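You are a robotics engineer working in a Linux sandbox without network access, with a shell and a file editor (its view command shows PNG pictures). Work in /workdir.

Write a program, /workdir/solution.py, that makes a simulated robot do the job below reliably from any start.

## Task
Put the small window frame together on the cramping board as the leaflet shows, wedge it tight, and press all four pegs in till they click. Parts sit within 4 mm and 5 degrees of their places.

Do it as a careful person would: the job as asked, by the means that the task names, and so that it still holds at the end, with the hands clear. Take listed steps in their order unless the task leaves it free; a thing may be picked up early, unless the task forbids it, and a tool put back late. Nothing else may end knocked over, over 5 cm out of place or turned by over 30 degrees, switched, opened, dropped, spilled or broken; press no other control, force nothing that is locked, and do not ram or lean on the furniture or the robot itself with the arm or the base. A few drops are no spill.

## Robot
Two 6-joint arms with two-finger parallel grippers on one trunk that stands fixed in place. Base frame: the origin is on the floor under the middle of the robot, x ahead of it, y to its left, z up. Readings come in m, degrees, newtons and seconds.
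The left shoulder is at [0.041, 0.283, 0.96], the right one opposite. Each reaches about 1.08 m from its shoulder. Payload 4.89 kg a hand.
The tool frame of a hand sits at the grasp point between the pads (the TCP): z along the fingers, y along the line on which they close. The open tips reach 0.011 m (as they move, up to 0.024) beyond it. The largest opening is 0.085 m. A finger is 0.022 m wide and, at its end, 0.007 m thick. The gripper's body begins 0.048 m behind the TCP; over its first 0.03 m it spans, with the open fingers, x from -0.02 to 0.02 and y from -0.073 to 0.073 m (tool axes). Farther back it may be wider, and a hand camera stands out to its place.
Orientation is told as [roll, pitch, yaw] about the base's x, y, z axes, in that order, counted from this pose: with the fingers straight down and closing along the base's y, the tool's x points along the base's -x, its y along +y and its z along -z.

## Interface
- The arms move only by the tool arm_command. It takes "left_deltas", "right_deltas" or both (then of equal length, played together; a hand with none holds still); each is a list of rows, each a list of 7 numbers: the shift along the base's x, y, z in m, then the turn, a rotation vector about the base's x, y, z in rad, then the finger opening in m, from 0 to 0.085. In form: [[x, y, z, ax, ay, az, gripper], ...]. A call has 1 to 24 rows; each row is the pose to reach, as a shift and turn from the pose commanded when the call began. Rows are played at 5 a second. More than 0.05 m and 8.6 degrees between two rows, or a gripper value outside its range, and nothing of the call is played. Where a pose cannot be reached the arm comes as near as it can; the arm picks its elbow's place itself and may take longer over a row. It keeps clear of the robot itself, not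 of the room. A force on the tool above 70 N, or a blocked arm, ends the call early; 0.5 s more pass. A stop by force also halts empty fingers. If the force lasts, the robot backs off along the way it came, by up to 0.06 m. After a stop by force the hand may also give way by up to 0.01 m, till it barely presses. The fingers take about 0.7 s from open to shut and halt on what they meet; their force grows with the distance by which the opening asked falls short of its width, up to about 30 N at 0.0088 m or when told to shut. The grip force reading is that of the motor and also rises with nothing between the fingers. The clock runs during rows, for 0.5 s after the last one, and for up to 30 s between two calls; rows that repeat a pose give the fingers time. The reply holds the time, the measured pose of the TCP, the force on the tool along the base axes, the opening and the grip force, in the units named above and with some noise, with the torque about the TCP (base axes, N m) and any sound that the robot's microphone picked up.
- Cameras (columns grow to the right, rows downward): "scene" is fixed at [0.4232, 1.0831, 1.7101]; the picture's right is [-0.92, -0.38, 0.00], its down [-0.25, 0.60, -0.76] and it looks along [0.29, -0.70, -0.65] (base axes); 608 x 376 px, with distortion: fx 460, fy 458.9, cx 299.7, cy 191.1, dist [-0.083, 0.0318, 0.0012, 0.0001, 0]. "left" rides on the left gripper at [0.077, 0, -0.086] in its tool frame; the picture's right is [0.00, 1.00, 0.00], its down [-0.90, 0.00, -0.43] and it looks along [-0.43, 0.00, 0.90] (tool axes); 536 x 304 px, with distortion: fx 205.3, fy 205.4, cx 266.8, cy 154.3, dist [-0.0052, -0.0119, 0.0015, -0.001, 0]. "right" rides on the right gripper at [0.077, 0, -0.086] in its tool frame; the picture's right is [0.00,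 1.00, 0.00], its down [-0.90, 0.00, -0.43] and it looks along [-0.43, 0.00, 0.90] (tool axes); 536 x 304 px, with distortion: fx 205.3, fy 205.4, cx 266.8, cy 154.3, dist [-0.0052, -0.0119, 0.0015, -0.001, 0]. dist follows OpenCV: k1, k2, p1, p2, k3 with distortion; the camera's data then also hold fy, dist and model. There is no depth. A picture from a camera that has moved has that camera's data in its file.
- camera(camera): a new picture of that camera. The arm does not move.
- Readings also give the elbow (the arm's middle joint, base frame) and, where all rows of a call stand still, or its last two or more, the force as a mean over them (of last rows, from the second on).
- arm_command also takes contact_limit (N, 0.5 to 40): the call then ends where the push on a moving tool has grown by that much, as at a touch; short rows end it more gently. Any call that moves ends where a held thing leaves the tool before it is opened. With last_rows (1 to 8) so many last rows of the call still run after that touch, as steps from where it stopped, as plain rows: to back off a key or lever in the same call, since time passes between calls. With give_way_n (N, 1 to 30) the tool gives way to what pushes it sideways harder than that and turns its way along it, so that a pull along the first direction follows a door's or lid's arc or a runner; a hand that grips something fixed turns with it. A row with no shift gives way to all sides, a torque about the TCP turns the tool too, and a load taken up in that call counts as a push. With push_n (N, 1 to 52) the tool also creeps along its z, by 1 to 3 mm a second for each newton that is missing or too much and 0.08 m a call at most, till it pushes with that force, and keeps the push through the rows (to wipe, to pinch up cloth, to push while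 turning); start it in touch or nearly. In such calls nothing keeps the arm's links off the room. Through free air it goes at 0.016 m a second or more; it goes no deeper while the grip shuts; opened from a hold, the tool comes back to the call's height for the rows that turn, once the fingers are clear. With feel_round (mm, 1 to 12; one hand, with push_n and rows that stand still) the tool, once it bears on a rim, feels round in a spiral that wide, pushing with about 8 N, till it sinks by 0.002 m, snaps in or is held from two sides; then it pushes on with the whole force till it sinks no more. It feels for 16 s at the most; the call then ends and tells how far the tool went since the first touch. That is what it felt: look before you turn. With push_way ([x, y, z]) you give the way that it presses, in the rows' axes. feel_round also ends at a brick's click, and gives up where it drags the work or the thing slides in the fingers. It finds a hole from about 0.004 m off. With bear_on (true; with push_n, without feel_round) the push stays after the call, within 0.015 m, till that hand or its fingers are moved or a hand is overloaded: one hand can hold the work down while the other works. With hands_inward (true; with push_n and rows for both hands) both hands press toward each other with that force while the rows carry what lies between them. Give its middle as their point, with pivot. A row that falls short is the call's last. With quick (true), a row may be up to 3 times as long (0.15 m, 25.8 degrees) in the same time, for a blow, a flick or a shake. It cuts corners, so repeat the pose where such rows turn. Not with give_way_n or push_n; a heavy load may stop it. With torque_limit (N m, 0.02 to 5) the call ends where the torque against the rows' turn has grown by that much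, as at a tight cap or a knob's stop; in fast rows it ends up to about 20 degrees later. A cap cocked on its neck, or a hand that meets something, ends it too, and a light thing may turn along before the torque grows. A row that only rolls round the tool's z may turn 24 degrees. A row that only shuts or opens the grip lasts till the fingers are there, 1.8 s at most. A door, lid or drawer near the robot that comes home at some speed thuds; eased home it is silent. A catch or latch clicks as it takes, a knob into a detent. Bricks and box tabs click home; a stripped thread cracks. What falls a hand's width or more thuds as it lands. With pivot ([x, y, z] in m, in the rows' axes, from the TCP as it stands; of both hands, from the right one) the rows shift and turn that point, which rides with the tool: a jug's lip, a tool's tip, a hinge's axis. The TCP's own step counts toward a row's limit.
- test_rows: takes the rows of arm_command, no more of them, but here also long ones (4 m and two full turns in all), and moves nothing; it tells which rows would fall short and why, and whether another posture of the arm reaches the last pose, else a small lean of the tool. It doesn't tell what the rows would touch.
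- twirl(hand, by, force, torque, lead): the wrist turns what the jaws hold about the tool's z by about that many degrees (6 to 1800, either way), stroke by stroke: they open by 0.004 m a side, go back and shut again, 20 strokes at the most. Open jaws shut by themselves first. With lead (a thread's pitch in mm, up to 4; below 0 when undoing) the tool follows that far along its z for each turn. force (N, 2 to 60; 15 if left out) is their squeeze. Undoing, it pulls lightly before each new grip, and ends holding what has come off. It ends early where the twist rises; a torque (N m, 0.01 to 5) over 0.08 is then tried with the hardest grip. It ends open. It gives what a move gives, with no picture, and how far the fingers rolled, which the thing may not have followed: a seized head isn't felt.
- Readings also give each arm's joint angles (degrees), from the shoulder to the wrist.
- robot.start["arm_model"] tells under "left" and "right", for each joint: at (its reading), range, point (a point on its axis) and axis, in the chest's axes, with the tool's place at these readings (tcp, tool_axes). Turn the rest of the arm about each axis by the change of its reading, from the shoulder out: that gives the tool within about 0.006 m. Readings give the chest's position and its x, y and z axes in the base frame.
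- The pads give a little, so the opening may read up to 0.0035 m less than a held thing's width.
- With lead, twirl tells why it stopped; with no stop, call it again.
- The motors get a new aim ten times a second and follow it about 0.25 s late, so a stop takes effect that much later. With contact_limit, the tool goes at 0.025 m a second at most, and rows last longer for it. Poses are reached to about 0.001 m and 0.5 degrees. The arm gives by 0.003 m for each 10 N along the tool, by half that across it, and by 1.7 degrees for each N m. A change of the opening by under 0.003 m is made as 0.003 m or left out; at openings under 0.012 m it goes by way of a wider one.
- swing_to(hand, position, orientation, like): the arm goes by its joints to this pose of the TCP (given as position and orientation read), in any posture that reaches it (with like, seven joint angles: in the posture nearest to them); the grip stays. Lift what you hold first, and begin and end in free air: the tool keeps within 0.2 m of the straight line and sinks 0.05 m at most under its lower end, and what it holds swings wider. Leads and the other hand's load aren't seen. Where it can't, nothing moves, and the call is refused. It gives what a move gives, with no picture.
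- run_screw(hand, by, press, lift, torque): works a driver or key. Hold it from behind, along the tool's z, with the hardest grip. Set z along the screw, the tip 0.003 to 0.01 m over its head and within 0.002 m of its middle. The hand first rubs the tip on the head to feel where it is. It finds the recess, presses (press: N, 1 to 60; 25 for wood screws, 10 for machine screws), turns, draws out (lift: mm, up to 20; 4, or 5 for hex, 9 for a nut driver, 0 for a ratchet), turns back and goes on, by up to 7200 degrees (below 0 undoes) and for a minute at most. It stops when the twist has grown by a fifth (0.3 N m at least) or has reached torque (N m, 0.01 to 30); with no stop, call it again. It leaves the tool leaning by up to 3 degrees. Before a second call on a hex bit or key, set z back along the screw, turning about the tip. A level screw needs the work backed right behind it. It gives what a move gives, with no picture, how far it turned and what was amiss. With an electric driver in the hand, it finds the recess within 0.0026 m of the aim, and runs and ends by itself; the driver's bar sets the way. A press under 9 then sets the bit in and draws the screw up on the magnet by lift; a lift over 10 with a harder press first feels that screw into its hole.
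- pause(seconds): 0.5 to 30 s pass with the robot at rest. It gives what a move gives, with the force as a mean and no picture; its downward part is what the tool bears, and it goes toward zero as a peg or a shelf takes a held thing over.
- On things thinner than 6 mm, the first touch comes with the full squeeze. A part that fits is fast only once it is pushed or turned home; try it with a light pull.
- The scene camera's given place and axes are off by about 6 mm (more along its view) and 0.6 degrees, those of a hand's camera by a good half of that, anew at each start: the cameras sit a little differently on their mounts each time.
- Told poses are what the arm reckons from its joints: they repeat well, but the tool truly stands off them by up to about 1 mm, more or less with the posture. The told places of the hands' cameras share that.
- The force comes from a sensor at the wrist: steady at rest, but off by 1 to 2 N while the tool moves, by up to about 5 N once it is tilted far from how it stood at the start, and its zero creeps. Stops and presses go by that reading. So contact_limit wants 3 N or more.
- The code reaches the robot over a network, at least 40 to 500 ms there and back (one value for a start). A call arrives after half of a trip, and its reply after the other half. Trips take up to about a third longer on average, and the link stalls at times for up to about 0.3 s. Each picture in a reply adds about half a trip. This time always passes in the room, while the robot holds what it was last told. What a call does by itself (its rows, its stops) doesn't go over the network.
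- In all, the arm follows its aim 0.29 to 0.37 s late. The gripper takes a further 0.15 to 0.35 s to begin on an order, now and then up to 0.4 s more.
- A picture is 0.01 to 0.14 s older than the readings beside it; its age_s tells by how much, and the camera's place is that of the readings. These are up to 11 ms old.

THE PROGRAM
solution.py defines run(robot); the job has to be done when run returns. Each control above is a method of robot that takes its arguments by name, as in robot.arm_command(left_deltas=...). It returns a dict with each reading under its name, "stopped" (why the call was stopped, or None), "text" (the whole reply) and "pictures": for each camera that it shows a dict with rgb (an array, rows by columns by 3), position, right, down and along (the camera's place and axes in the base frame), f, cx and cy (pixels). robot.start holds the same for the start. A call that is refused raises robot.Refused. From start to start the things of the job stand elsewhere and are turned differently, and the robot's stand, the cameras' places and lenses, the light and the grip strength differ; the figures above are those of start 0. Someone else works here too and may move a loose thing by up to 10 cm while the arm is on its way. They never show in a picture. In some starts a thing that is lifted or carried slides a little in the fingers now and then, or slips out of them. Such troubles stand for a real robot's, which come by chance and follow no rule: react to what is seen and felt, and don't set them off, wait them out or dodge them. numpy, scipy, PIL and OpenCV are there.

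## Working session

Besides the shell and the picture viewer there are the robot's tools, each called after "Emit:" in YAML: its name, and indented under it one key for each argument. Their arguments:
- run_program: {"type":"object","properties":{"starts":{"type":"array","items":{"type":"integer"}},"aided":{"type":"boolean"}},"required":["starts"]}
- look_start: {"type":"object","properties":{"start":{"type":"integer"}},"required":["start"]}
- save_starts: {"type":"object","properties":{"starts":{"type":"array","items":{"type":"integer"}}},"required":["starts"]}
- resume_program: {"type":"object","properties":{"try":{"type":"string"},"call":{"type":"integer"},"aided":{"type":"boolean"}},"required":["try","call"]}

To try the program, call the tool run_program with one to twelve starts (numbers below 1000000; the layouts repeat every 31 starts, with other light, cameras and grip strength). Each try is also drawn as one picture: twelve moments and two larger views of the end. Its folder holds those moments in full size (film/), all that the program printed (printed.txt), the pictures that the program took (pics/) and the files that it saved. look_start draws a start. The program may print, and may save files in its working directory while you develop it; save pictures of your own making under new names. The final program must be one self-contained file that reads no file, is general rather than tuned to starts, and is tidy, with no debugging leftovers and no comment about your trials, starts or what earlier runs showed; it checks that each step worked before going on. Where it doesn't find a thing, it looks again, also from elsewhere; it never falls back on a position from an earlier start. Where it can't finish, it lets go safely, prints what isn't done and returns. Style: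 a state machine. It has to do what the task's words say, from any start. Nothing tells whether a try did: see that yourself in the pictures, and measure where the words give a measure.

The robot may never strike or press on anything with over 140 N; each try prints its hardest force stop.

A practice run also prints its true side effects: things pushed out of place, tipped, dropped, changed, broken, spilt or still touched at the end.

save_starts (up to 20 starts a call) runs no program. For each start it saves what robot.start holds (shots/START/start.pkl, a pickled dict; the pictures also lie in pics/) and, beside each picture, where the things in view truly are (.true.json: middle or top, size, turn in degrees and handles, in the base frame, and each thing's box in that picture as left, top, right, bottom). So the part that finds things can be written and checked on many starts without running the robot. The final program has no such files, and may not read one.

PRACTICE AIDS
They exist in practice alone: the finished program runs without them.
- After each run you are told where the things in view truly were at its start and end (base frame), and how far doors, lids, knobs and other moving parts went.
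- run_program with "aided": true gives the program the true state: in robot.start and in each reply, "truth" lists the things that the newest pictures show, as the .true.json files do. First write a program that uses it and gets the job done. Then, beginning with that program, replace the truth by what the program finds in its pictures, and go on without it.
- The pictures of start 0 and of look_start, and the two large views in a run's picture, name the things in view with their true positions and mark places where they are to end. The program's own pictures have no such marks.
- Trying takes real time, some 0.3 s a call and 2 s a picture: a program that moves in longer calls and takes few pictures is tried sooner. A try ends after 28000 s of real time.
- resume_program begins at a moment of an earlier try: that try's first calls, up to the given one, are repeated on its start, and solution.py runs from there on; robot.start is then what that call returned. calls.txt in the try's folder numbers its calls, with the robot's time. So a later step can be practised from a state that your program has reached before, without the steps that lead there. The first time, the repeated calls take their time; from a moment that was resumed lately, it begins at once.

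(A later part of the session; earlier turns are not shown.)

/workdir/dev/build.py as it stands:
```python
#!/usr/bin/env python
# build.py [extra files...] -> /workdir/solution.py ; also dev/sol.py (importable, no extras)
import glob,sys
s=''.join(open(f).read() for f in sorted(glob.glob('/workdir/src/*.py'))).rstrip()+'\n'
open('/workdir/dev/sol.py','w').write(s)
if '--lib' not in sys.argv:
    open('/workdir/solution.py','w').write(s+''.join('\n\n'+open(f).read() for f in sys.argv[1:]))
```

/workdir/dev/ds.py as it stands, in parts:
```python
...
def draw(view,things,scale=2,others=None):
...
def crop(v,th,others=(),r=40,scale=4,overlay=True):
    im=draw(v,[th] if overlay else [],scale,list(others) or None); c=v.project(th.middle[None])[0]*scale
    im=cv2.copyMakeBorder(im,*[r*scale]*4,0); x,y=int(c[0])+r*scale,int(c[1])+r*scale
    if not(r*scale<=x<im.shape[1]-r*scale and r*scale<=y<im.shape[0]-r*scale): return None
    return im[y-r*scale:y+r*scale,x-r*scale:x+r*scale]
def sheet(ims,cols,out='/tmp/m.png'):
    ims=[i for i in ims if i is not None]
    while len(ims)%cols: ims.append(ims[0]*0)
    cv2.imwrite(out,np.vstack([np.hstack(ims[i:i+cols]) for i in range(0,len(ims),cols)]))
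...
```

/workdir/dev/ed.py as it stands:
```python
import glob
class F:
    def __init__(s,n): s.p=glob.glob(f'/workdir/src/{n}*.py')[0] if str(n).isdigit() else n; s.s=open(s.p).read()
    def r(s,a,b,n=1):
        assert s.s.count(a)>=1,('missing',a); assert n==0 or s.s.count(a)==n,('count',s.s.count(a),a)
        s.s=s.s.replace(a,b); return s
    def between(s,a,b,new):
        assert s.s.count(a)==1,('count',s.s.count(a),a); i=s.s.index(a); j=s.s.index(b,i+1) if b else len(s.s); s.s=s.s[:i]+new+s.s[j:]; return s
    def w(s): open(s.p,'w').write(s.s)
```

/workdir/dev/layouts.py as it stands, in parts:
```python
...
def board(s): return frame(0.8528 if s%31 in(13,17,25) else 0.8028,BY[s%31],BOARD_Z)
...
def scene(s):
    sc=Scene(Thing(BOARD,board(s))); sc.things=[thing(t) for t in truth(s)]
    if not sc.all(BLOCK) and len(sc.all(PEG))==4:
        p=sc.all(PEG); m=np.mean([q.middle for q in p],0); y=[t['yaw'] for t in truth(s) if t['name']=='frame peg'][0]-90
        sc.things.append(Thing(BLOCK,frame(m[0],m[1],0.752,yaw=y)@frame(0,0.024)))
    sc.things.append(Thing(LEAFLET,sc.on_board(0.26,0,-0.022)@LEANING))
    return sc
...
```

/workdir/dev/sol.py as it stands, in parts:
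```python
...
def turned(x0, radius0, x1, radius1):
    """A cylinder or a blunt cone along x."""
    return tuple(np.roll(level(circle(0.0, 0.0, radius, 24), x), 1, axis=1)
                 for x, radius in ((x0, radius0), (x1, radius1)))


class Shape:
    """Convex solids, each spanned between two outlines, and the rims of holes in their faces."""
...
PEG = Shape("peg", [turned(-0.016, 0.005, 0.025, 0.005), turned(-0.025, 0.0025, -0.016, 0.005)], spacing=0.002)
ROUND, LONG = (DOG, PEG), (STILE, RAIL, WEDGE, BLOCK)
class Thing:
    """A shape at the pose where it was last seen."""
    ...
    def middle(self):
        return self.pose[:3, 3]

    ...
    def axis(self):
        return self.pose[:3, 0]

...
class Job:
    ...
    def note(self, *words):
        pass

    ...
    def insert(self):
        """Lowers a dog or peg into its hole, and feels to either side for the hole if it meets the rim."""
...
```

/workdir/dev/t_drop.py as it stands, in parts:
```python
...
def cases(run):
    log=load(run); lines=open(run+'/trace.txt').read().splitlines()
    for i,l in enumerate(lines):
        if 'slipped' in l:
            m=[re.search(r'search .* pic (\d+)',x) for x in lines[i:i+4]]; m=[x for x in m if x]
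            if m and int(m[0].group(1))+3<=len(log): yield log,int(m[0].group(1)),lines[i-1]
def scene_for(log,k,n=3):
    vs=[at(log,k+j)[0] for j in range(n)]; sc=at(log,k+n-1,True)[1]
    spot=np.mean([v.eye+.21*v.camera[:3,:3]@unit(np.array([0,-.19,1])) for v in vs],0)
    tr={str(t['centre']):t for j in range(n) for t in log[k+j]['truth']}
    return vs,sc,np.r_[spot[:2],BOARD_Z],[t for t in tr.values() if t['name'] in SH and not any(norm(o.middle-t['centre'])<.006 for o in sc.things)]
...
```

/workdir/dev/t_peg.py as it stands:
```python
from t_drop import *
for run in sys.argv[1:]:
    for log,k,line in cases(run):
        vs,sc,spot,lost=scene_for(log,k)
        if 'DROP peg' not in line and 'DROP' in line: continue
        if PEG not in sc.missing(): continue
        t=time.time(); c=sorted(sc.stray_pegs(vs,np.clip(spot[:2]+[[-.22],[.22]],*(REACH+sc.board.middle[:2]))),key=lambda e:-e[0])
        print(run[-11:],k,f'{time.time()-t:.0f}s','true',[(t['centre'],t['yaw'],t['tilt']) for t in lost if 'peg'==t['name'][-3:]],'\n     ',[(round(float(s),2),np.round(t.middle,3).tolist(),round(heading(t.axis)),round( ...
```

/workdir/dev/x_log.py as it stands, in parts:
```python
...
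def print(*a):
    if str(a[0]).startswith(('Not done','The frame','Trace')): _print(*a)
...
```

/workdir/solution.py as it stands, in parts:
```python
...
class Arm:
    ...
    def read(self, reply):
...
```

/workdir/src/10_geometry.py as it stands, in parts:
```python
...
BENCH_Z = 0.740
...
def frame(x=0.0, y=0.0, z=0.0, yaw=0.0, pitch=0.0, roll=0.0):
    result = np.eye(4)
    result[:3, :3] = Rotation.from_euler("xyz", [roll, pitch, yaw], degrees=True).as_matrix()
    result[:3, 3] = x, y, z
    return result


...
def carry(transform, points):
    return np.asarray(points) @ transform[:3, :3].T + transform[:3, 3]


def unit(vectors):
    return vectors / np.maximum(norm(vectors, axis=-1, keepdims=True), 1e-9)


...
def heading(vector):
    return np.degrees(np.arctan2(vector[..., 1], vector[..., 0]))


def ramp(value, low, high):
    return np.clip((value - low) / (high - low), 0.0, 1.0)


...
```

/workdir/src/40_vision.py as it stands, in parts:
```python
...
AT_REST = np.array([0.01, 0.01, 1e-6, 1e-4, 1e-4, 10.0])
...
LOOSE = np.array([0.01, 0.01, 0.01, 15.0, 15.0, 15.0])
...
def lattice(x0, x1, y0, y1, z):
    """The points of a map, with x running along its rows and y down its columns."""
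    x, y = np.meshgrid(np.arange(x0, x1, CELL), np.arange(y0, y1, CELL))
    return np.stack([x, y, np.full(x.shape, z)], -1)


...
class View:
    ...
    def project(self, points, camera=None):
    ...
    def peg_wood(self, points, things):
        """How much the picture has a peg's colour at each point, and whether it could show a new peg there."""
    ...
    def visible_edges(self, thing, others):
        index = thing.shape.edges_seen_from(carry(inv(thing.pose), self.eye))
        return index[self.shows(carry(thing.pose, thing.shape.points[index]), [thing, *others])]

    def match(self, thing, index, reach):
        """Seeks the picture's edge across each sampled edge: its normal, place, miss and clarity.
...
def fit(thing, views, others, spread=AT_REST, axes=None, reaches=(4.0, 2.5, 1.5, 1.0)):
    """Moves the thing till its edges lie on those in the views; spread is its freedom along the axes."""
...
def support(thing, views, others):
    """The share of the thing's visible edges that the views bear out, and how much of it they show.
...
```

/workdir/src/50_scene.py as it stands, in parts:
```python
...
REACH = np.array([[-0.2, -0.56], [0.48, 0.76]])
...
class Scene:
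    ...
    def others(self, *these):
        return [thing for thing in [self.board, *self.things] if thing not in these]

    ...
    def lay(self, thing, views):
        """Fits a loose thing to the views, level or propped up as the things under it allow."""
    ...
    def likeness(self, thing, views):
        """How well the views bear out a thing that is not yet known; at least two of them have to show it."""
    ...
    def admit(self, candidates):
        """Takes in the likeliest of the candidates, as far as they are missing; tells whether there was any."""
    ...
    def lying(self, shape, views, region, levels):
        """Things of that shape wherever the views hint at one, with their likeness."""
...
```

```bash
cd /workdir; cat dev/t_drop.py; python dev/build.py --lib; cd dev; export OMP_NUM_THREADS=1; time python t_peg.py ../runs/018_* ../runs/017_* ../runs/019* 2>&1 | cut -c1-420
```

```text
# t_drop.py run...: replays the search after each injected/real drop on the first three views
from ds import *
import re
np.set_printoptions(suppress=True,linewidth=200)
def cases(run):
    log=load(run); lines=open(run+'/trace.txt').read().splitlines()
    for i,l in enumerate(lines):
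        if 'slipped' in l:
            m=[re.search(r'search .* pic (\d+)',x) for x in lines[i:i+4]]; m=[x for x in m if x]
            if m and int(m[0].group(1))+3<=len(log): yield log,int(m[0].group(1)),lines[i-1]
def scene_for(log,k,n=3):
    vs=[at(log,k+j)[0] for j in range(n)]; sc=at(log,k+n-1,True)[1]
    spot=np.mean([v.eye+.21*v.camera[:3,:3]@unit(np.array([0,-.19,1])) for v in vs],0)
    tr={str(t['centre']):t for j in range(n) for t in log[k+j]['truth']}
    return vs,sc,np.r_[spot[:2],BOARD_Z],[t for t in tr.values() if t['name'] in SH and not any(norm(o.middle-t['centre'])<.006 for o in sc.things)]
if __name__=='__main__':
  for run in sys.argv[1:]:
    for log,k,line in cases(run):
        vs,sc,spot,lost=scene_for(log,k); miss=[m.name for m in sc.missing()]; t=time.time(); new=sc.complete(vs,spot)
        print(run[-11:],k,miss,f'{time.time()-t:.0f}s','true',[(t['name'],t['centre'],t['yaw'],t['tilt']) for t in lost],'FOUND',[(t.shape.name,np.round(t.middle,3).tolist(),round(heading(t.axis)),round(np.degrees(np.arccos(min(1,abs(t.pose[2,2 if t.shape not in ROUND else 0]))))),t.note) for t in new],flush=True)
018_start12 102 1s true [([0.895, -0.255, 0.787], 27.0, 0)] 
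      [(0.89, [0.895, -0.255, 0.785], 58, 1), (0.71, [0.895, -0.255, 0.794], -117, 179), (0.0, [0.895, -0.254, 0.785], 97, 88), (0.0, [0.895, -0.254, 0.786], -82, 95)]
018_start12 114 1s true [([0.895, -0.255, 0.787], 27.0, 0), ([0.903, -0.175, 0.792], 15.0, 0)] 
      [(0.86, [0.902, -0.175, 0.791], 55, 3), (0.8, [0.895, -0.255, 0.785], -23, 1), (0.63, [0.895, -0.256, 0.792], 164, 179), (0.62, [0.902, -0.175, 0.8], -125, 177), (0.0, [0.896, -0.26, 0.791], 103, 97)]
018_start12 123 0s true [([0.796, -0.024, 0.782], -90.0, 46), ([0.895, -0.255, 0.787], 27.0, 0)] 
      [(0.72, [0.795, -0.025, 0.782], 104, 47), (0.48, [0.795, -0.024, 0.783], -76, 133), (0.0, [0.791, -0.019, 0.782], -61, 96), (0.0, [0.793, -0.025, 0.78], 122, 46)]
018_start14 115 0s true [([0.91, -0.008, 0.797], -36.0, 90)] 
      [(0.54, [0.909, -0.007, 0.799], -125, 93), (0.53, [0.908, -0.008, 0.799], 54, 89), (0.53, [0.909, -0.007, 0.799], -125, 93), (0.53, [0.908, -0.008, 0.799], 54, 89)]
/018_start8 116 1s true [([0.87, -0.125, 0.767], -28.0, 90)] 
      [(0.5, [0.87, -0.125, 0.764], -115, 63), (0.47, [0.867, -0.142, 0.753], 12, 161), (0.0, [0.859, -0.146, 0.77], 136, 64), (0.0, [0.87, -0.147, 0.761], -28, 108), (0.0, [0.711, -0.068, 0.788], 167, 134)]
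Traceback (most recent call last):
  File "/workdir/dev/t_peg.py", line 3, in <module>
    for log,k,line in cases(run):
                      ~~~~~^^^^^
  File "/workdir/dev/t_drop.py", line 6, in cases
    log=load(run); lines=open(run+'/trace.txt').read().splitlines()
  File "/workdir/dev/ds.py", line 9, in load
    assert len(pngs)==len(log),(len(pngs),len(log))
           ^^^^^^^^^^^^^^^^^^^
AssertionError: (22, 0)
real	0m22.519s
user	0m21.435s
sys	0m0.946s
```

```bash
cd /workdir/dev; export OMP_NUM_THREADS=1; cat > /tmp/a.py <<'E'
import sys; sys.path.insert(0,'/workdir/dev')
from t_drop import *
ims=[]
for run,kk in (('../runs/018_start14',115),('../runs/018_start8',116)):
    for log,k,line in cases(run):
        if k!=kk: continue
        vs,sc,spot,lost=scene_for(log,k)
        t=[t for t in lost if t['name'].endswith('peg')][0]; print(t)
        th=Thing(PEG,frame(*t['centre'],t['yaw']+90))
        for v in vs:
            ims.append(crop(v,th,r=30,scale=6,overlay=False))
        print([support(th,[v],sc.others()) for v in vs])
        for dyaw in (0,180):
            th=Thing(PEG,frame(*t['centre'],t['yaw']+90+dyaw)); fit(th,vs,sc.others(),AT_REST); print(th.middle,heading(th.axis),sc.likeness(th,vs),[np.round(support(th,[v],sc.others()),2) for v in vs])
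        for v in vs:
            ims.append(crop(v,th,r=30,scale=6))
sheet(ims,3)
E
python /tmp/a.py
```

```text
{'name': 'frame peg', 'centre': [0.91, -0.008, 0.797], 'size': [0.01, 0.01, 0.05], 'yaw': -36.0, 'tilt': 90, 'foot_top_z': [0.791, 0.803]}
[(np.float64(0.5360685203650991), 0.9196428571428571), (np.float64(0.5832768715411624), 0.943089430894309), (np.float64(0.4220305753878438), 0.9435483870967742)]
[ 0.90967189 -0.00786075  0.79700001] 53.63498452393954 0.5134046635895089 [array([0.47, 0.92]), array([0.54, 0.94]), array([0.53, 0.94])]
[ 0.91046368 -0.00797256  0.797     ] -126.55604711935457 0.49444345884601826 [array([0.58, 0.95]), array([0.61, 0.93]), array([0.3 , 0.93])]
{'name': 'frame peg', 'centre': [0.87, -0.125, 0.767], 'size': [0.01, 0.01, 0.05], 'yaw': -28.0, 'tilt': 90, 'foot_top_z': [0.761, 0.773]}
[(np.float64(0.4676047267719406), 0.9285714285714286), (np.float64(0.27037633197054534), 1.0), (np.float64(0.4712337060063717), 0.9285714285714286)]
[ 0.87171482 -0.12490608  0.767     ] 61.66594118759213 0.6854786793017821 [array([0.68, 0.93]), array([0.69, 1.  ]), array([0.68, 0.93])]
[ 0.87191937 -0.12437356  0.76700001] -117.65107674516024 0.6005533204850182 [array([0.58, 0.94]), array([0.61, 0.92]), array([0.61, 0.93])]
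```

View /tmp/m.png

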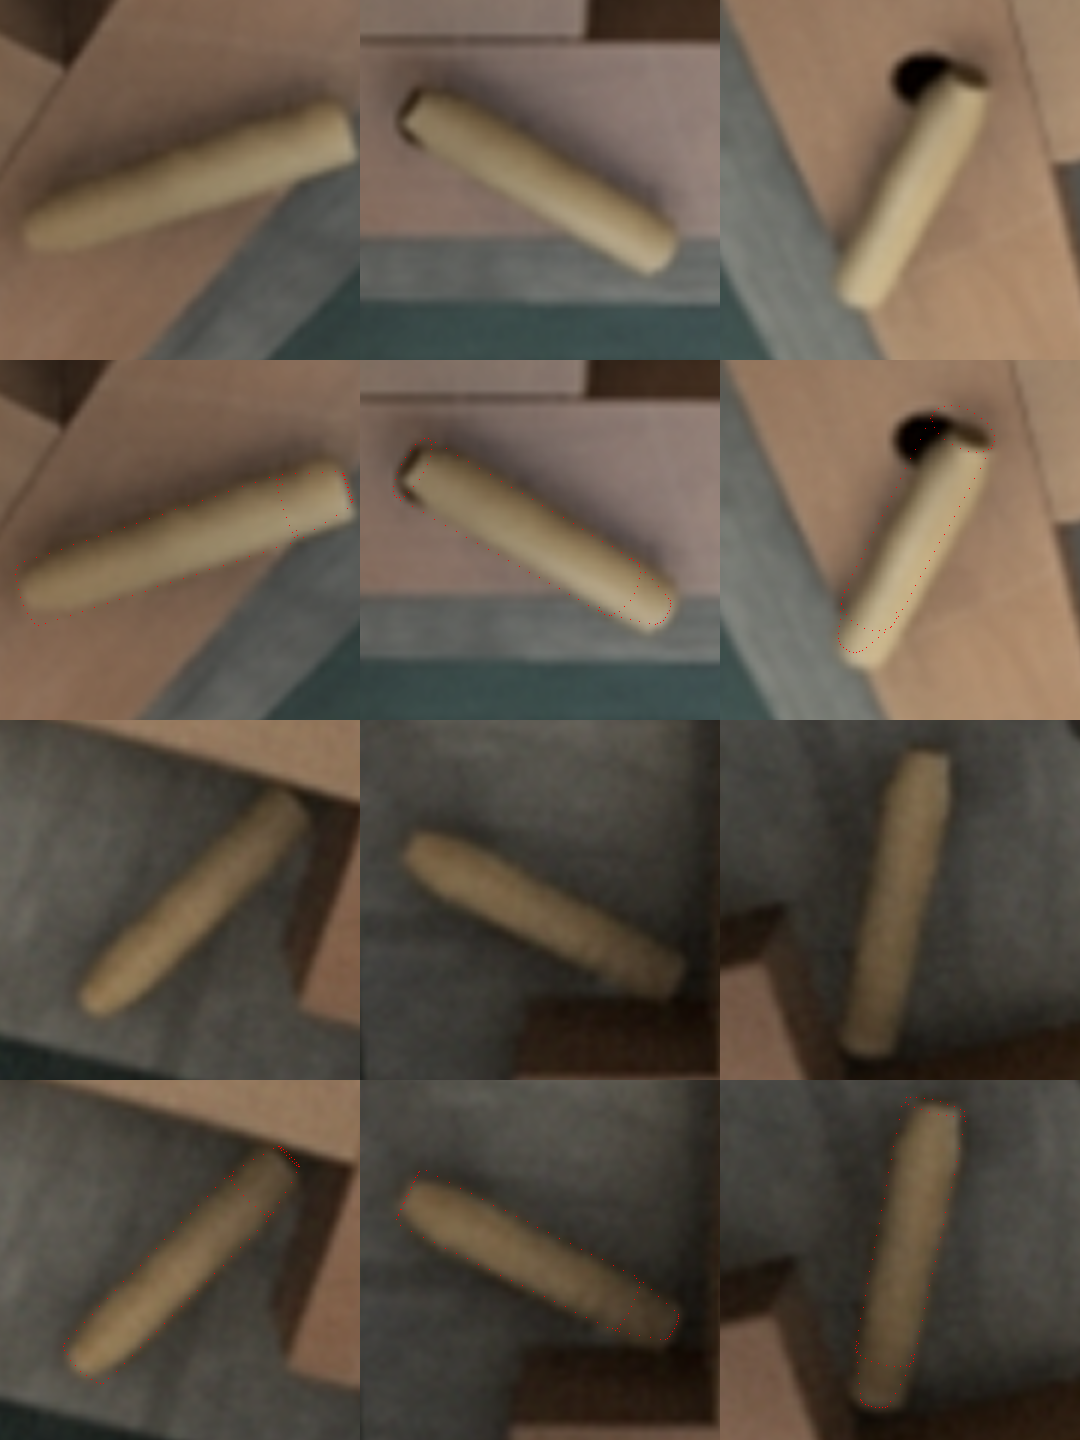

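```bash
cd /workdir/dev; export OMP_NUM_THREADS=1; cat > /tmp/a.py <<'E'
import sys; sys.path.insert(0,'/workdir/dev')
from t_drop import *
ims=[]
for run,kk in (('../runs/018_start14',115),('../runs/018_start8',116)):
    for log,k,line in cases(run):
        if k!=kk: continue
        vs,sc,spot,lost=scene_for(log,k)
        t=[t for t in lost if t['name'].endswith('peg')][0]
        for v in vs:
            th=Thing(PEG,frame(*t['centre'],t['yaw']+90)); fit(th,[v],sc.others(),AT_REST)
            side=unit(np.cross(th.axis,v.eye-th.middle))
            a,b=np.meshgrid(np.arange(-.032,.032,.0001),np.arange(-.009,.009,.0001))
            P=th.middle+a[...,None]*th.axis+b[...,None]*side
            im=cv2.remap(v.picture['rgb'][:,:,::-1].copy(),*np.float32(v.project(P)).transpose(2,0,1),cv2.INTER_CUBIC)
            im=np.uint8(np.clip(im*1.5,0,255))
            for x in (-25,-16,25): im[::4,320+10*x]=(0,0,255)
            for y in (-5,-2.5,2.5,5): im[int(90+10*y),::8]=(0,0,255)
            ims.append(im)
sheet(ims,2)
E
python /tmp/a.py
```

```text
(no output)
```

View /tmp/m.png

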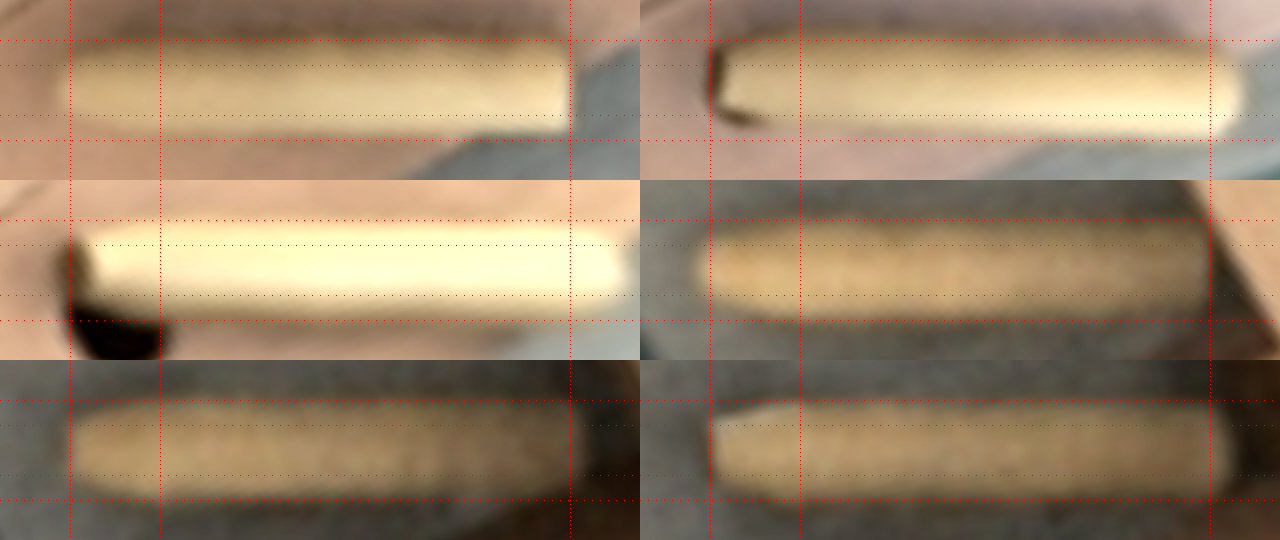

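```bash
cd /workdir/dev; export OMP_NUM_THREADS=1; cat > /tmp/e.py <<'E'
import sys; sys.path.insert(0,'/workdir/dev')
from ed import F
F(20).r("turned(-0.016, 0.005, 0.025, 0.005), turned(-0.025, 0.0025, -0.016, 0.005)","turned(-0.017, 0.005, 0.025, 0.005), turned(-0.025, 0.003, -0.017, 0.005)").r(
"""            for i in range(len(low)):
                edges += [(low[i - 1], low[i], sides[i - 1], -top, 0), (high[i - 1], high[i], sides[i - 1], top, 0),
                          (low[i], high[i], sides[i - 1], sides[i], 1 if len(low) > 8 else 0)]
""","""            edges += [(low[i], high[i], sides[i - 1], sides[i], 1 if len(low) > 8 else 0) for i in range(len(low))]
            for ring, normal in ((low, -top), (high, top)):
                is_seam = sum(np.array_equal(ring, other) for solid in solids for other in solid) > 1
                edges += [(ring[i - 1], ring[i], sides[i - 1], normal, 0) for i in range(len(ring)) if not is_seam]
""").w()
E
python /tmp/e.py; cd ..; python dev/build.py --lib; cd dev; python t_peg.py ../runs/018_start{12,14,8} 2>&1 | cut -c1-420
```

```text
018_start12 102 1s true [([0.895, -0.255, 0.787], 27.0, 0)] 
      [(0.94, [0.895, -0.255, 0.786], 96, 1), (0.76, [0.895, -0.255, 0.791], -60, 179), (0.31, [0.895, -0.254, 0.784], 96, 86), (0.0, [0.895, -0.254, 0.787], -82, 93)]
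018_start12 114 1s true [([0.895, -0.255, 0.787], 27.0, 0), ([0.903, -0.175, 0.792], 15.0, 0)] 
      [(0.86, [0.895, -0.256, 0.786], 3, 0), (0.86, [0.902, -0.175, 0.791], 50, 3), (0.69, [0.895, -0.255, 0.789], -67, 178), (0.59, [0.902, -0.175, 0.793], -156, 179), (0.0, [0.895, -0.256, 0.801], 104, 138)]
018_start12 123 0s true [([0.796, -0.024, 0.782], -90.0, 46), ([0.895, -0.255, 0.787], 27.0, 0)] 
      [(0.67, [0.795, -0.026, 0.783], 102, 50), (0.62, [0.795, -0.024, 0.782], -75, 131), (0.0, [0.801, -0.036, 0.781], -72, 59), (0.0, [0.805, -0.043, 0.774], 121, 72)]
018_start14 115 1s true [([0.91, -0.008, 0.797], -36.0, 90)] 
      [(0.65, [0.909, -0.008, 0.799], 54, 89), (0.65, [0.909, -0.008, 0.799], 54, 89), (0.65, [0.909, -0.007, 0.799], -126, 92), (0.64, [0.909, -0.007, 0.799], -126, 92)]
/018_start8 116 1s true [([0.87, -0.125, 0.767], -28.0, 90)] 
      [(0.5, [0.87, -0.125, 0.764], -116, 63), (0.0, [0.86, -0.147, 0.773], 140, 65), (0.0, [0.86, -0.135, 0.763], 66, 175), (0.0, [0.861, -0.148, 0.772], -41, 114), (0.0, [0.714, -0.074, 0.789], -171, 137)]
```

```bash
cd /workdir/dev; export OMP_NUM_THREADS=1; cat > /tmp/e.py <<'E'
import sys; sys.path.insert(0,'/workdir/dev')
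from ed import F
F(50).r("""                for way, slant in itertools.product((axis, -axis), (1.0, 0.0)):
                    thing = Thing(PEG, frame(*np.average(points, 0, mass), heading(way), -slant * np.degrees(np.arcsin(way[2]))))
                    fit(thing, views, self.others(), LOOSE, reaches=(6.0, 4.0, 2.5, 1.5, 1.0))
                    yield self.likeness(thing, views), thing
""","""                for slant in (-np.degrees(np.arcsin(axis[2])), 0.0):
                    yield from self.refits(Thing(PEG, frame(*np.average(points, 0, mass), heading(axis), slant)), views)

    def refits(self, thing, views):
        \"\"\"The thing fitted to the views both as it would settle and as it may be caught up, with its likeness.\"\"\"
        for is_caught in (False, True):
            trial = Thing(thing.shape, thing.pose)
            if is_caught:
                fit(trial, views, self.others(), LOOSE, reaches=(6.0, 4.0, 2.5, 1.5, 1.0))
            else:
                self.lay(trial, views)
            if thing.shape is PEG and taper(trial, views, self.others()) < 0.0:
                trial.pose = trial.pose @ frame(yaw=180.0)
                fit(trial, views, self.others(), LOOSE if is_caught else AT_REST, reaches=(1.5, 1.0))
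            yield self.likeness(trial, views) - 0.08 * is_caught + 0.1 * (thing.shape is PEG), trial
""").w()
F(40).r('''def calibrate(hand''','''def taper(peg, views, others):
    """By how many pixels the views show the peg to be thinner at its tip than at its head."""
    dowel, widths, weights = Thing(DOWEL, peg.pose), np.zeros(2), np.full(2, 1e-6)
    for view in views:
        index = view.visible_edges(dowel, others)
        index = index[DOWEL.is_smooth[index] & (abs(abs(DOWEL.points[index, 0]) - 0.0215) < 0.002)]
        if len(index):
            normals, places, _, clarity = view.match(dowel, index, 1.5)
            middles = view.project(carry(peg.pose, DOWEL.points[index] * [1, 0, 0]))
            at_head = (DOWEL.points[index, 0] > 0).astype(int)
            np.add.at(widths, at_head, clarity * abs(places - (normals * middles).sum(1)) * norm(view.eye - carry(peg.pose, DOWEL.points[index]), axis=1))
            np.add.at(weights, at_head, clarity)
    return np.diff(widths / weights)[0]


def calibrate(hand''').w()
F(20).r("ROUND, LONG =",'DOWEL = Shape("dowel", [turned(-0.025, 0.0045, 0.025, 0.0045)], spacing=0.001)\nROUND, LONG =').w()
F(70).r("""        turns = np.arange(0.0, 360.0, 15.0 if thing.upright else 180.0)
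        ways = [frame(yaw=heading(thing.axis) + turn)[:3, 1] for turn in turns]
""","""        ways = [frame(yaw=heading(thing.axis) + turn)[:3, 1] for turn in np.arange(0.0, 360.0, 15.0)]
        ways = [way for way in ways if abs(way @ thing.axis) < 0.1]
""").r("PEG: (0.014, 0.018, 0.021, 0.0)}","PEG: (0.014, 0.018, 0.021, 0.0, -0.01)}").r(
"""        for way in (frame(yaw=yaw)[:3, 0] for yaw in heading(thing.axis) + np.arange(0.0, 360.0, 30.0)):
            for distance in (0.015, 0.03, 0.06, 0.09):
                swept = [frame(*(share * distance * way)) @ lying for share in (0.25, 0.5, 0.75, 1.0)]
""","""        rolls = thing.shape in ROUND
        for turn in np.arange(90.0, 450.0, 180.0 if rolls else 30.0):
            way = frame(yaw=heading(thing.axis) + turn)[:3, 0]
            for distance in (0.012, 0.024) if rolls else (0.015, 0.03, 0.06, 0.09):
                swept = [frame(*(share * distance * way / (1 + rolls))) @ lying for share in (0.25, 0.5, 0.75, 1.0)]
""").w()
F(80).r("""            scene.lay(thing, views)
            self.note("confirm", thing.shape.name, np.round(thing.middle, 3), round(scene.likeness(thing, views), 2))
            if scene.admit([(scene.likeness(thing, views), thing)]):
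                return
""","""            found = list(scene.refits(thing, views))
            self.note("confirm", thing.shape.name, np.round(thing.middle, 3), [(round(float(s), 2), np.round(t.middle, 3).tolist(), np.round(t.axis, 2).tolist()) for s, t in found])
            if scene.admit([max(found, key=lambda each: each[0])]):
                return
""").w()
E
python /tmp/e.py; cd ..; python dev/build.py --lib; cd dev; sed -i "s/round(np.degrees(np.arccos(t.axis\[2\])))) for/round(np.degrees(np.arccos(t.axis[2]))),round(taper(t,vs,sc.others())\/.205,2)) for/" t_peg.py;  python t_peg.py ../runs/018_start{12,14,8} 2>&1 | cut -c1-420
```

```text
018_start12 102 1s true [([0.895, -0.255, 0.787], 27.0, 0)] 
      [(0.76, [0.895, -0.255, 0.79], -97, 179, np.float64(0.42)), (0.64, [0.895, -0.255, 0.787], -56, 178, np.float64(0.34)), (0.33, [0.895, -0.254, 0.784], 96, 86, np.float64(1.99)), (0.1, [0.895, -0.253, 0.767], -85, 90, np.float64(1.92))]
018_start12 114 1s true [([0.895, -0.255, 0.787], 27.0, 0), ([0.903, -0.175, 0.792], 15.0, 0)] 
      [(0.88, [0.895, -0.256, 0.786], 3, 0, np.float64(0.35)), (0.88, [0.902, -0.175, 0.791], 50, 3, np.float64(4.85)), (0.71, [0.895, -0.256, 0.787], -60, 177, np.float64(0.28)), (0.1, [0.891, -0.248, 0.767], 116, 90, np.float64(1.98)), (0.1, [0.901, -0.175, 0.817], -26, 176, np.float64(4.93))]
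018_start12 123 1s true [([0.796, -0.024, 0.782], -90.0, 46), ([0.895, -0.255, 0.787], 27.0, 0)] 
      [(0.88, [0.796, -0.024, 0.781], 105, 44, np.float64(0.83)), (0.1, [0.794, -0.023, 0.787], 119, 26, np.float64(-0.08)), (0.1, [0.791, -0.02, 0.77], -58, 117, np.float64(1.3)), (0.02, [0.801, -0.036, 0.781], -72, 59, np.float64(0.31))]
018_start14 115 1s true [([0.91, -0.008, 0.797], -36.0, 90)] 
      [(0.76, [0.91, -0.008, 0.797], 53, 90, np.float64(0.66)), (0.75, [0.91, -0.008, 0.797], 53, 90, np.float64(0.66)), (0.7, [0.909, -0.007, 0.799], 54, 88, np.float64(0.34)), (0.7, [0.909, -0.007, 0.799], 54, 88, np.float64(0.34))]
/018_start8 116 1s true [([0.87, -0.125, 0.767], -28.0, 90)] 
      [(0.62, [0.877, -0.113, 0.773], 69, 61, np.float64(1.4)), (0.52, [0.87, -0.125, 0.764], -116, 63, np.float64(4.22)), (0.1, [0.863, -0.134, 0.787], -3, 168, np.float64(2.46)), (0.1, [0.869, -0.146, 0.767], -26, 90, np.float64(4.24)), (0.1, [0.71, -0.078, 0.785], -1, 36, np.float64(-0.22))]
```

```bash
cd /workdir/dev; export OMP_NUM_THREADS=1; cat > /tmp/a.py <<'E'
import sys; sys.path.insert(0,'/workdir/dev')
from t_drop import *
ims=[]
for run,kk in (('../runs/018_start8',116),):
    for log,k,line in cases(run):
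        if k!=kk: continue
        vs,sc,spot,lost=scene_for(log,k)
        region=np.clip(spot[:2]+[[-.22],[.22]],*(REACH+sc.board.middle[:2]))
        layers = np.array([lattice(*region.T.ravel(), z) for z in np.arange(BENCH_Z + 0.003, 0.835, 0.003)])
        wood, seen = np.sum([view.peg_wood(np.vstack(layers), sc.things) for view in vs], 0)
        weights = ((wood / np.maximum(seen, 2.0)) ** 4).reshape(layers.shape[:3])
        lumps, count = ndimage.label(weights > 0.25)
        masses = ndimage.sum(weights, lumps, np.arange(count) + 1)
        for lump in np.argsort(-masses)[:6]:
            points, mass = layers[lumps == lump + 1], weights[lumps == lump + 1]
            print(masses[lump],np.average(points,0,mass).round(3),points.min(0),points.max(0),np.linalg.eigh(np.cov(points.T, aweights=mass))[1][:, -1].round(2))
        for v in vs:
            print(v.eye.round(3))
            red, _, yellow = cv2.split(v.colour - v.hand.grey)
            wood = ramp(yellow, 0.14, 0.24) * ramp(yellow - red, 0.0, 0.07) * ramp(red, 0.02, 0.08)
            ims+=[draw(v,sc.things,1),np.uint8(np.dstack([wood]*3)*255)]
sheet(ims,2)
E
python /tmp/a.py
```

```text
111.02083423733711 [ 0.866 -0.137  0.765] [ 0.85946621 -0.14434076  0.743     ] [ 0.87346621 -0.12634076  0.782     ] [-0.19  0.09  0.98]
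63.316790372133255 [ 0.71  -0.071  0.786] [ 0.69946621 -0.07434076  0.773     ] [ 0.72146621 -0.06434076  0.797     ] [-0.56  0.14 -0.81]
48.17262560129166 [ 0.878 -0.112  0.761] [ 0.87146621 -0.12034076  0.743     ] [ 0.88546621 -0.10434076  0.779     ] [-0.37 -0.28  0.88]
2.5449823141098022 [ 0.877 -0.105  0.794] [ 0.87546621 -0.10634076  0.788     ] [ 0.87946621 -0.10434076  0.797     ] [-0.39 -0.12  0.91]
1.9700934886932373 [ 0.868 -0.109  0.805] [ 0.86746621 -0.11034076  0.8       ] [ 0.86946621 -0.10834076  0.809     ] [-0.24 -0.22  0.94]
0.8121285736560822 [ 0.875 -0.102  0.792] [ 0.87546621 -0.10234076  0.791     ] [ 0.87546621 -0.10234076  0.794     ] [0. 0. 1.]
[ 0.849 -0.064  0.968]
[ 0.793 -0.114  0.963]
[ 0.844 -0.18   0.963]
```

View /tmp/m.png

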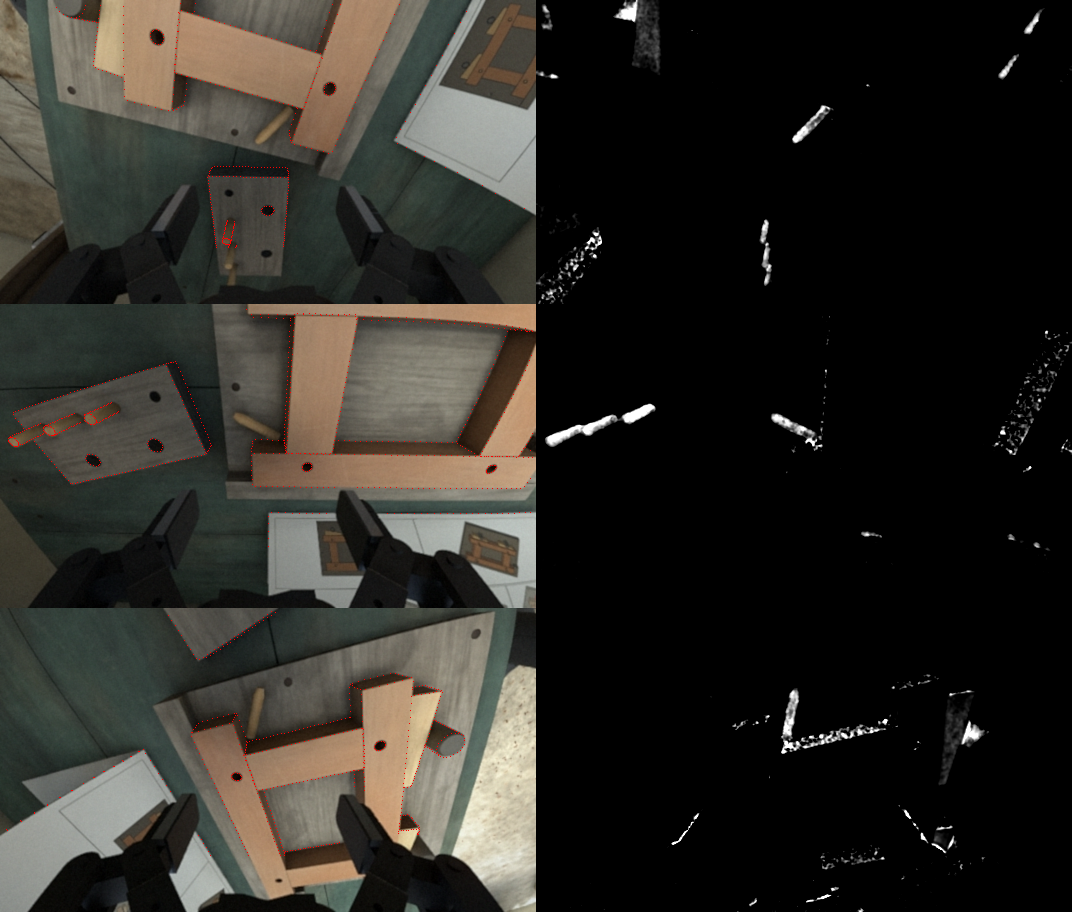

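```bash
cd /workdir/dev; export OMP_NUM_THREADS=1; cat > /tmp/e.py <<'E'
import sys; sys.path.insert(0,'/workdir/dev')
from ed import F
F(40).r("red, _, yellow = cv2.split(self.colour - self.hand.grey)","red, _, yellow = cv2.split(cv2.GaussianBlur(self.colour, (0, 0), 0.8) - self.hand.grey)").r(
"wood = ramp(yellow, 0.14, 0.24) * ramp(yellow - red, 0.0, 0.07) * ramp(red, 0.02, 0.08)","wood = ramp(yellow, 0.12, 0.22) * ramp(yellow - red, -0.01, 0.05) * ramp(red, 0.02, 0.08)").r(
'''    """By how many pixels the views show the peg to be thinner at its tip than at its head."""''','''    """By how much the views show the peg to be thinner at its tip than at its head."""''').between(
"            middles = view.project(carry(peg.pose, DOWEL","def calibrate(hand","""            middles = carry(peg.pose, DOWEL.points[index] * [1, 0, 0])
            radii = abs(places - (normals * view.project(middles)).sum(1)) * norm(view.eye - middles, axis=1) / view.picture["f"]
            at_head = (DOWEL.points[index, 0] > 0).astype(int)
            np.add.at(sums, at_head, np.c_[2 * radii * clarity, clarity])
    return np.diff(sums[:, 0] / sums[:, 1])[0] if sums[:, 1].min() > 2.0 else 0.0


""").r("dowel, widths, weights = Thing(DOWEL, peg.pose), np.zeros(2), np.full(2, 1e-6)","dowel, sums = Thing(DOWEL, peg.pose), np.zeros((2, 2))").w()
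F(50).between("                axis = np.linalg.eigh(np.cov(points.T","    def lying(self","""                spread = np.cov(points.T, aweights=mass)
                for axis in np.linalg.eigh(spread)[1][:, -1], np.r_[np.linalg.eigh(spread[:2, :2])[1][:, -1], 0.0]:
                    pose = frame(*np.average(points, 0, mass), heading(axis), -np.degrees(np.arcsin(axis[2])))
                    yield from self.refits(Thing(PEG, pose), views)

    def refits(self, thing, views):
        \"\"\"The thing fitted to the views both as it would settle and as it may be caught up, with its likeness.\"\"\"
        for turn, is_caught in itertools.product((0.0, 180.0) if thing.shape is PEG else (0.0,), (False, True)):
            trial = Thing(thing.shape, thing.pose @ frame(yaw=turn))
            if is_caught:
                fit(trial, views, self.others(), LOOSE, reaches=(6.0, 4.0, 2.5, 1.5, 1.0))
            else:
                self.lay(trial, views)
            share = self.likeness(trial, views) - 0.08 * is_caught
            if thing.shape is PEG:
                share += 0.14 * ramp(taper(trial, views, self.others()), -0.0015, 0.0015)
            yield share, trial

""").w()
E
python /tmp/e.py; cd ..; python dev/build.py --lib; cd dev; sed -i "s/round(taper(t,vs,sc.others())\/.205,2)/round(float(taper(t,vs,sc.others()))*1000,1)/" t_peg.py;  python t_peg.py ../runs/018_start{12,14,8} 2>&1 | cut -c1-420; grep -n "def taper" -A16 ../src/40*
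```

```text
018_start12 102 1s true [([0.895, -0.255, 0.787], 27.0, 0)] 
      [(0.92, [0.895, -0.255, 0.787], 84, 2, -0.6), (0.92, [0.895, -0.255, 0.786], 96, 1, -0.4), (0.8, [0.895, -0.255, 0.791], -58, 179, 1.1), (0.72, [0.895, -0.255, 0.787], -76, 178, 0.4), (0.14, [0.895, -0.253, 0.767], -83, 90, 5.0)]
018_start12 114 2s true [([0.895, -0.255, 0.787], 27.0, 0), ([0.903, -0.175, 0.792], 15.0, 0)] 
      [(0.92, [0.895, -0.255, 0.786], -19, 0, 1.4), (0.86, [0.902, -0.175, 0.791], 61, 3, 0.0), (0.74, [0.895, -0.256, 0.787], 125, 3, -0.4), (0.72, [0.895, -0.255, 0.787], -58, 177, 0.6), (0.69, [0.895, -0.255, 0.788], -78, 179, 1.2)]
018_start12 123 1s true [([0.796, -0.024, 0.782], -90.0, 46), ([0.895, -0.255, 0.787], 27.0, 0)] 
      [(1.0, [0.796, -0.024, 0.78], 105, 44, 1.7), (0.86, [0.796, -0.025, 0.78], 106, 43, 2.0), (0.82, [0.796, -0.022, 0.78], -74, 137, -0.5), (0.77, [0.795, -0.025, 0.782], 103, 48, 3.1), (0.68, [0.796, -0.023, 0.782], -72, 139, -0.8)]
018_start14 115 1s true [([0.91, -0.008, 0.797], -36.0, 90)] 
      [(0.77, [0.91, -0.008, 0.797], 53, 90, 1.5), (0.77, [0.91, -0.008, 0.797], 53, 90, 1.4), (0.69, [0.909, -0.008, 0.799], 54, 89, 1.1), (0.69, [0.909, -0.008, 0.799], 54, 89, 1.0), (0.61, [0.91, -0.008, 0.797], -127, 90, -1.2)]
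/018_start8 116 2s true [([0.87, -0.125, 0.767], -28.0, 90)] 
      [(0.98, [0.872, -0.125, 0.767], 62, 90, 0.8), (0.98, [0.872, -0.125, 0.767], 62, 90, 0.8), (0.92, [0.871, -0.125, 0.769], 62, 89, 0.8), (0.91, [0.871, -0.125, 0.769], 62, 90, 0.8), (0.82, [0.872, -0.125, 0.767], -118, 90, -0.6)]
210:def taper(peg, views, others):
211-    """By how much the views show the peg to be thinner at its tip than at its head."""
212-    dowel, sums = Thing(DOWEL, peg.pose), np.zeros((2, 2))
213-    for view in views:
214-        index = view.visible_edges(dowel, others)
215-        index = index[DOWEL.is_smooth[index] & (abs(abs(DOWEL.points[index, 0]) - 0.0215) < 0.002)]
216-        if len(index):
217-            normals, places, _, clarity = view.match(dowel, index, 1.5)
218-            middles = carry(peg.pose, DOWEL.points[index] * [1, 0, 0])
219-            radii = abs(places - (normals * view.project(middles)).sum(1)) * norm(view.eye - middles, axis=1) / view.picture["f"]
220-            at_head = (DOWEL.points[index, 0] > 0).astype(int)
221-            np.add.at(sums, at_head, np.c_[2 * radii * clarity, clarity])
222-    return np.diff(sums[:, 0] / sums[:, 1])[0] if sums[:, 1].min() > 2.0 else 0.0
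223-
224-
225-def calibrate(hand, views, board, others):
226-    """Finds how the camera sits on its mount, together with the place of the board."""
```

```bash
cd /workdir; sed -i "1s/.*/_DROP=dict(p={'stile':0,'rail':0,'wedge':0,'dog':0,'peg':.5},left=None,n=0)/" dev/x_drop.py; python dev/build.py dev/x_log.py dev/x_drop.py; python -c "import ast;ast.parse(open('solution.py').read())"
```

```text
(no output)
```

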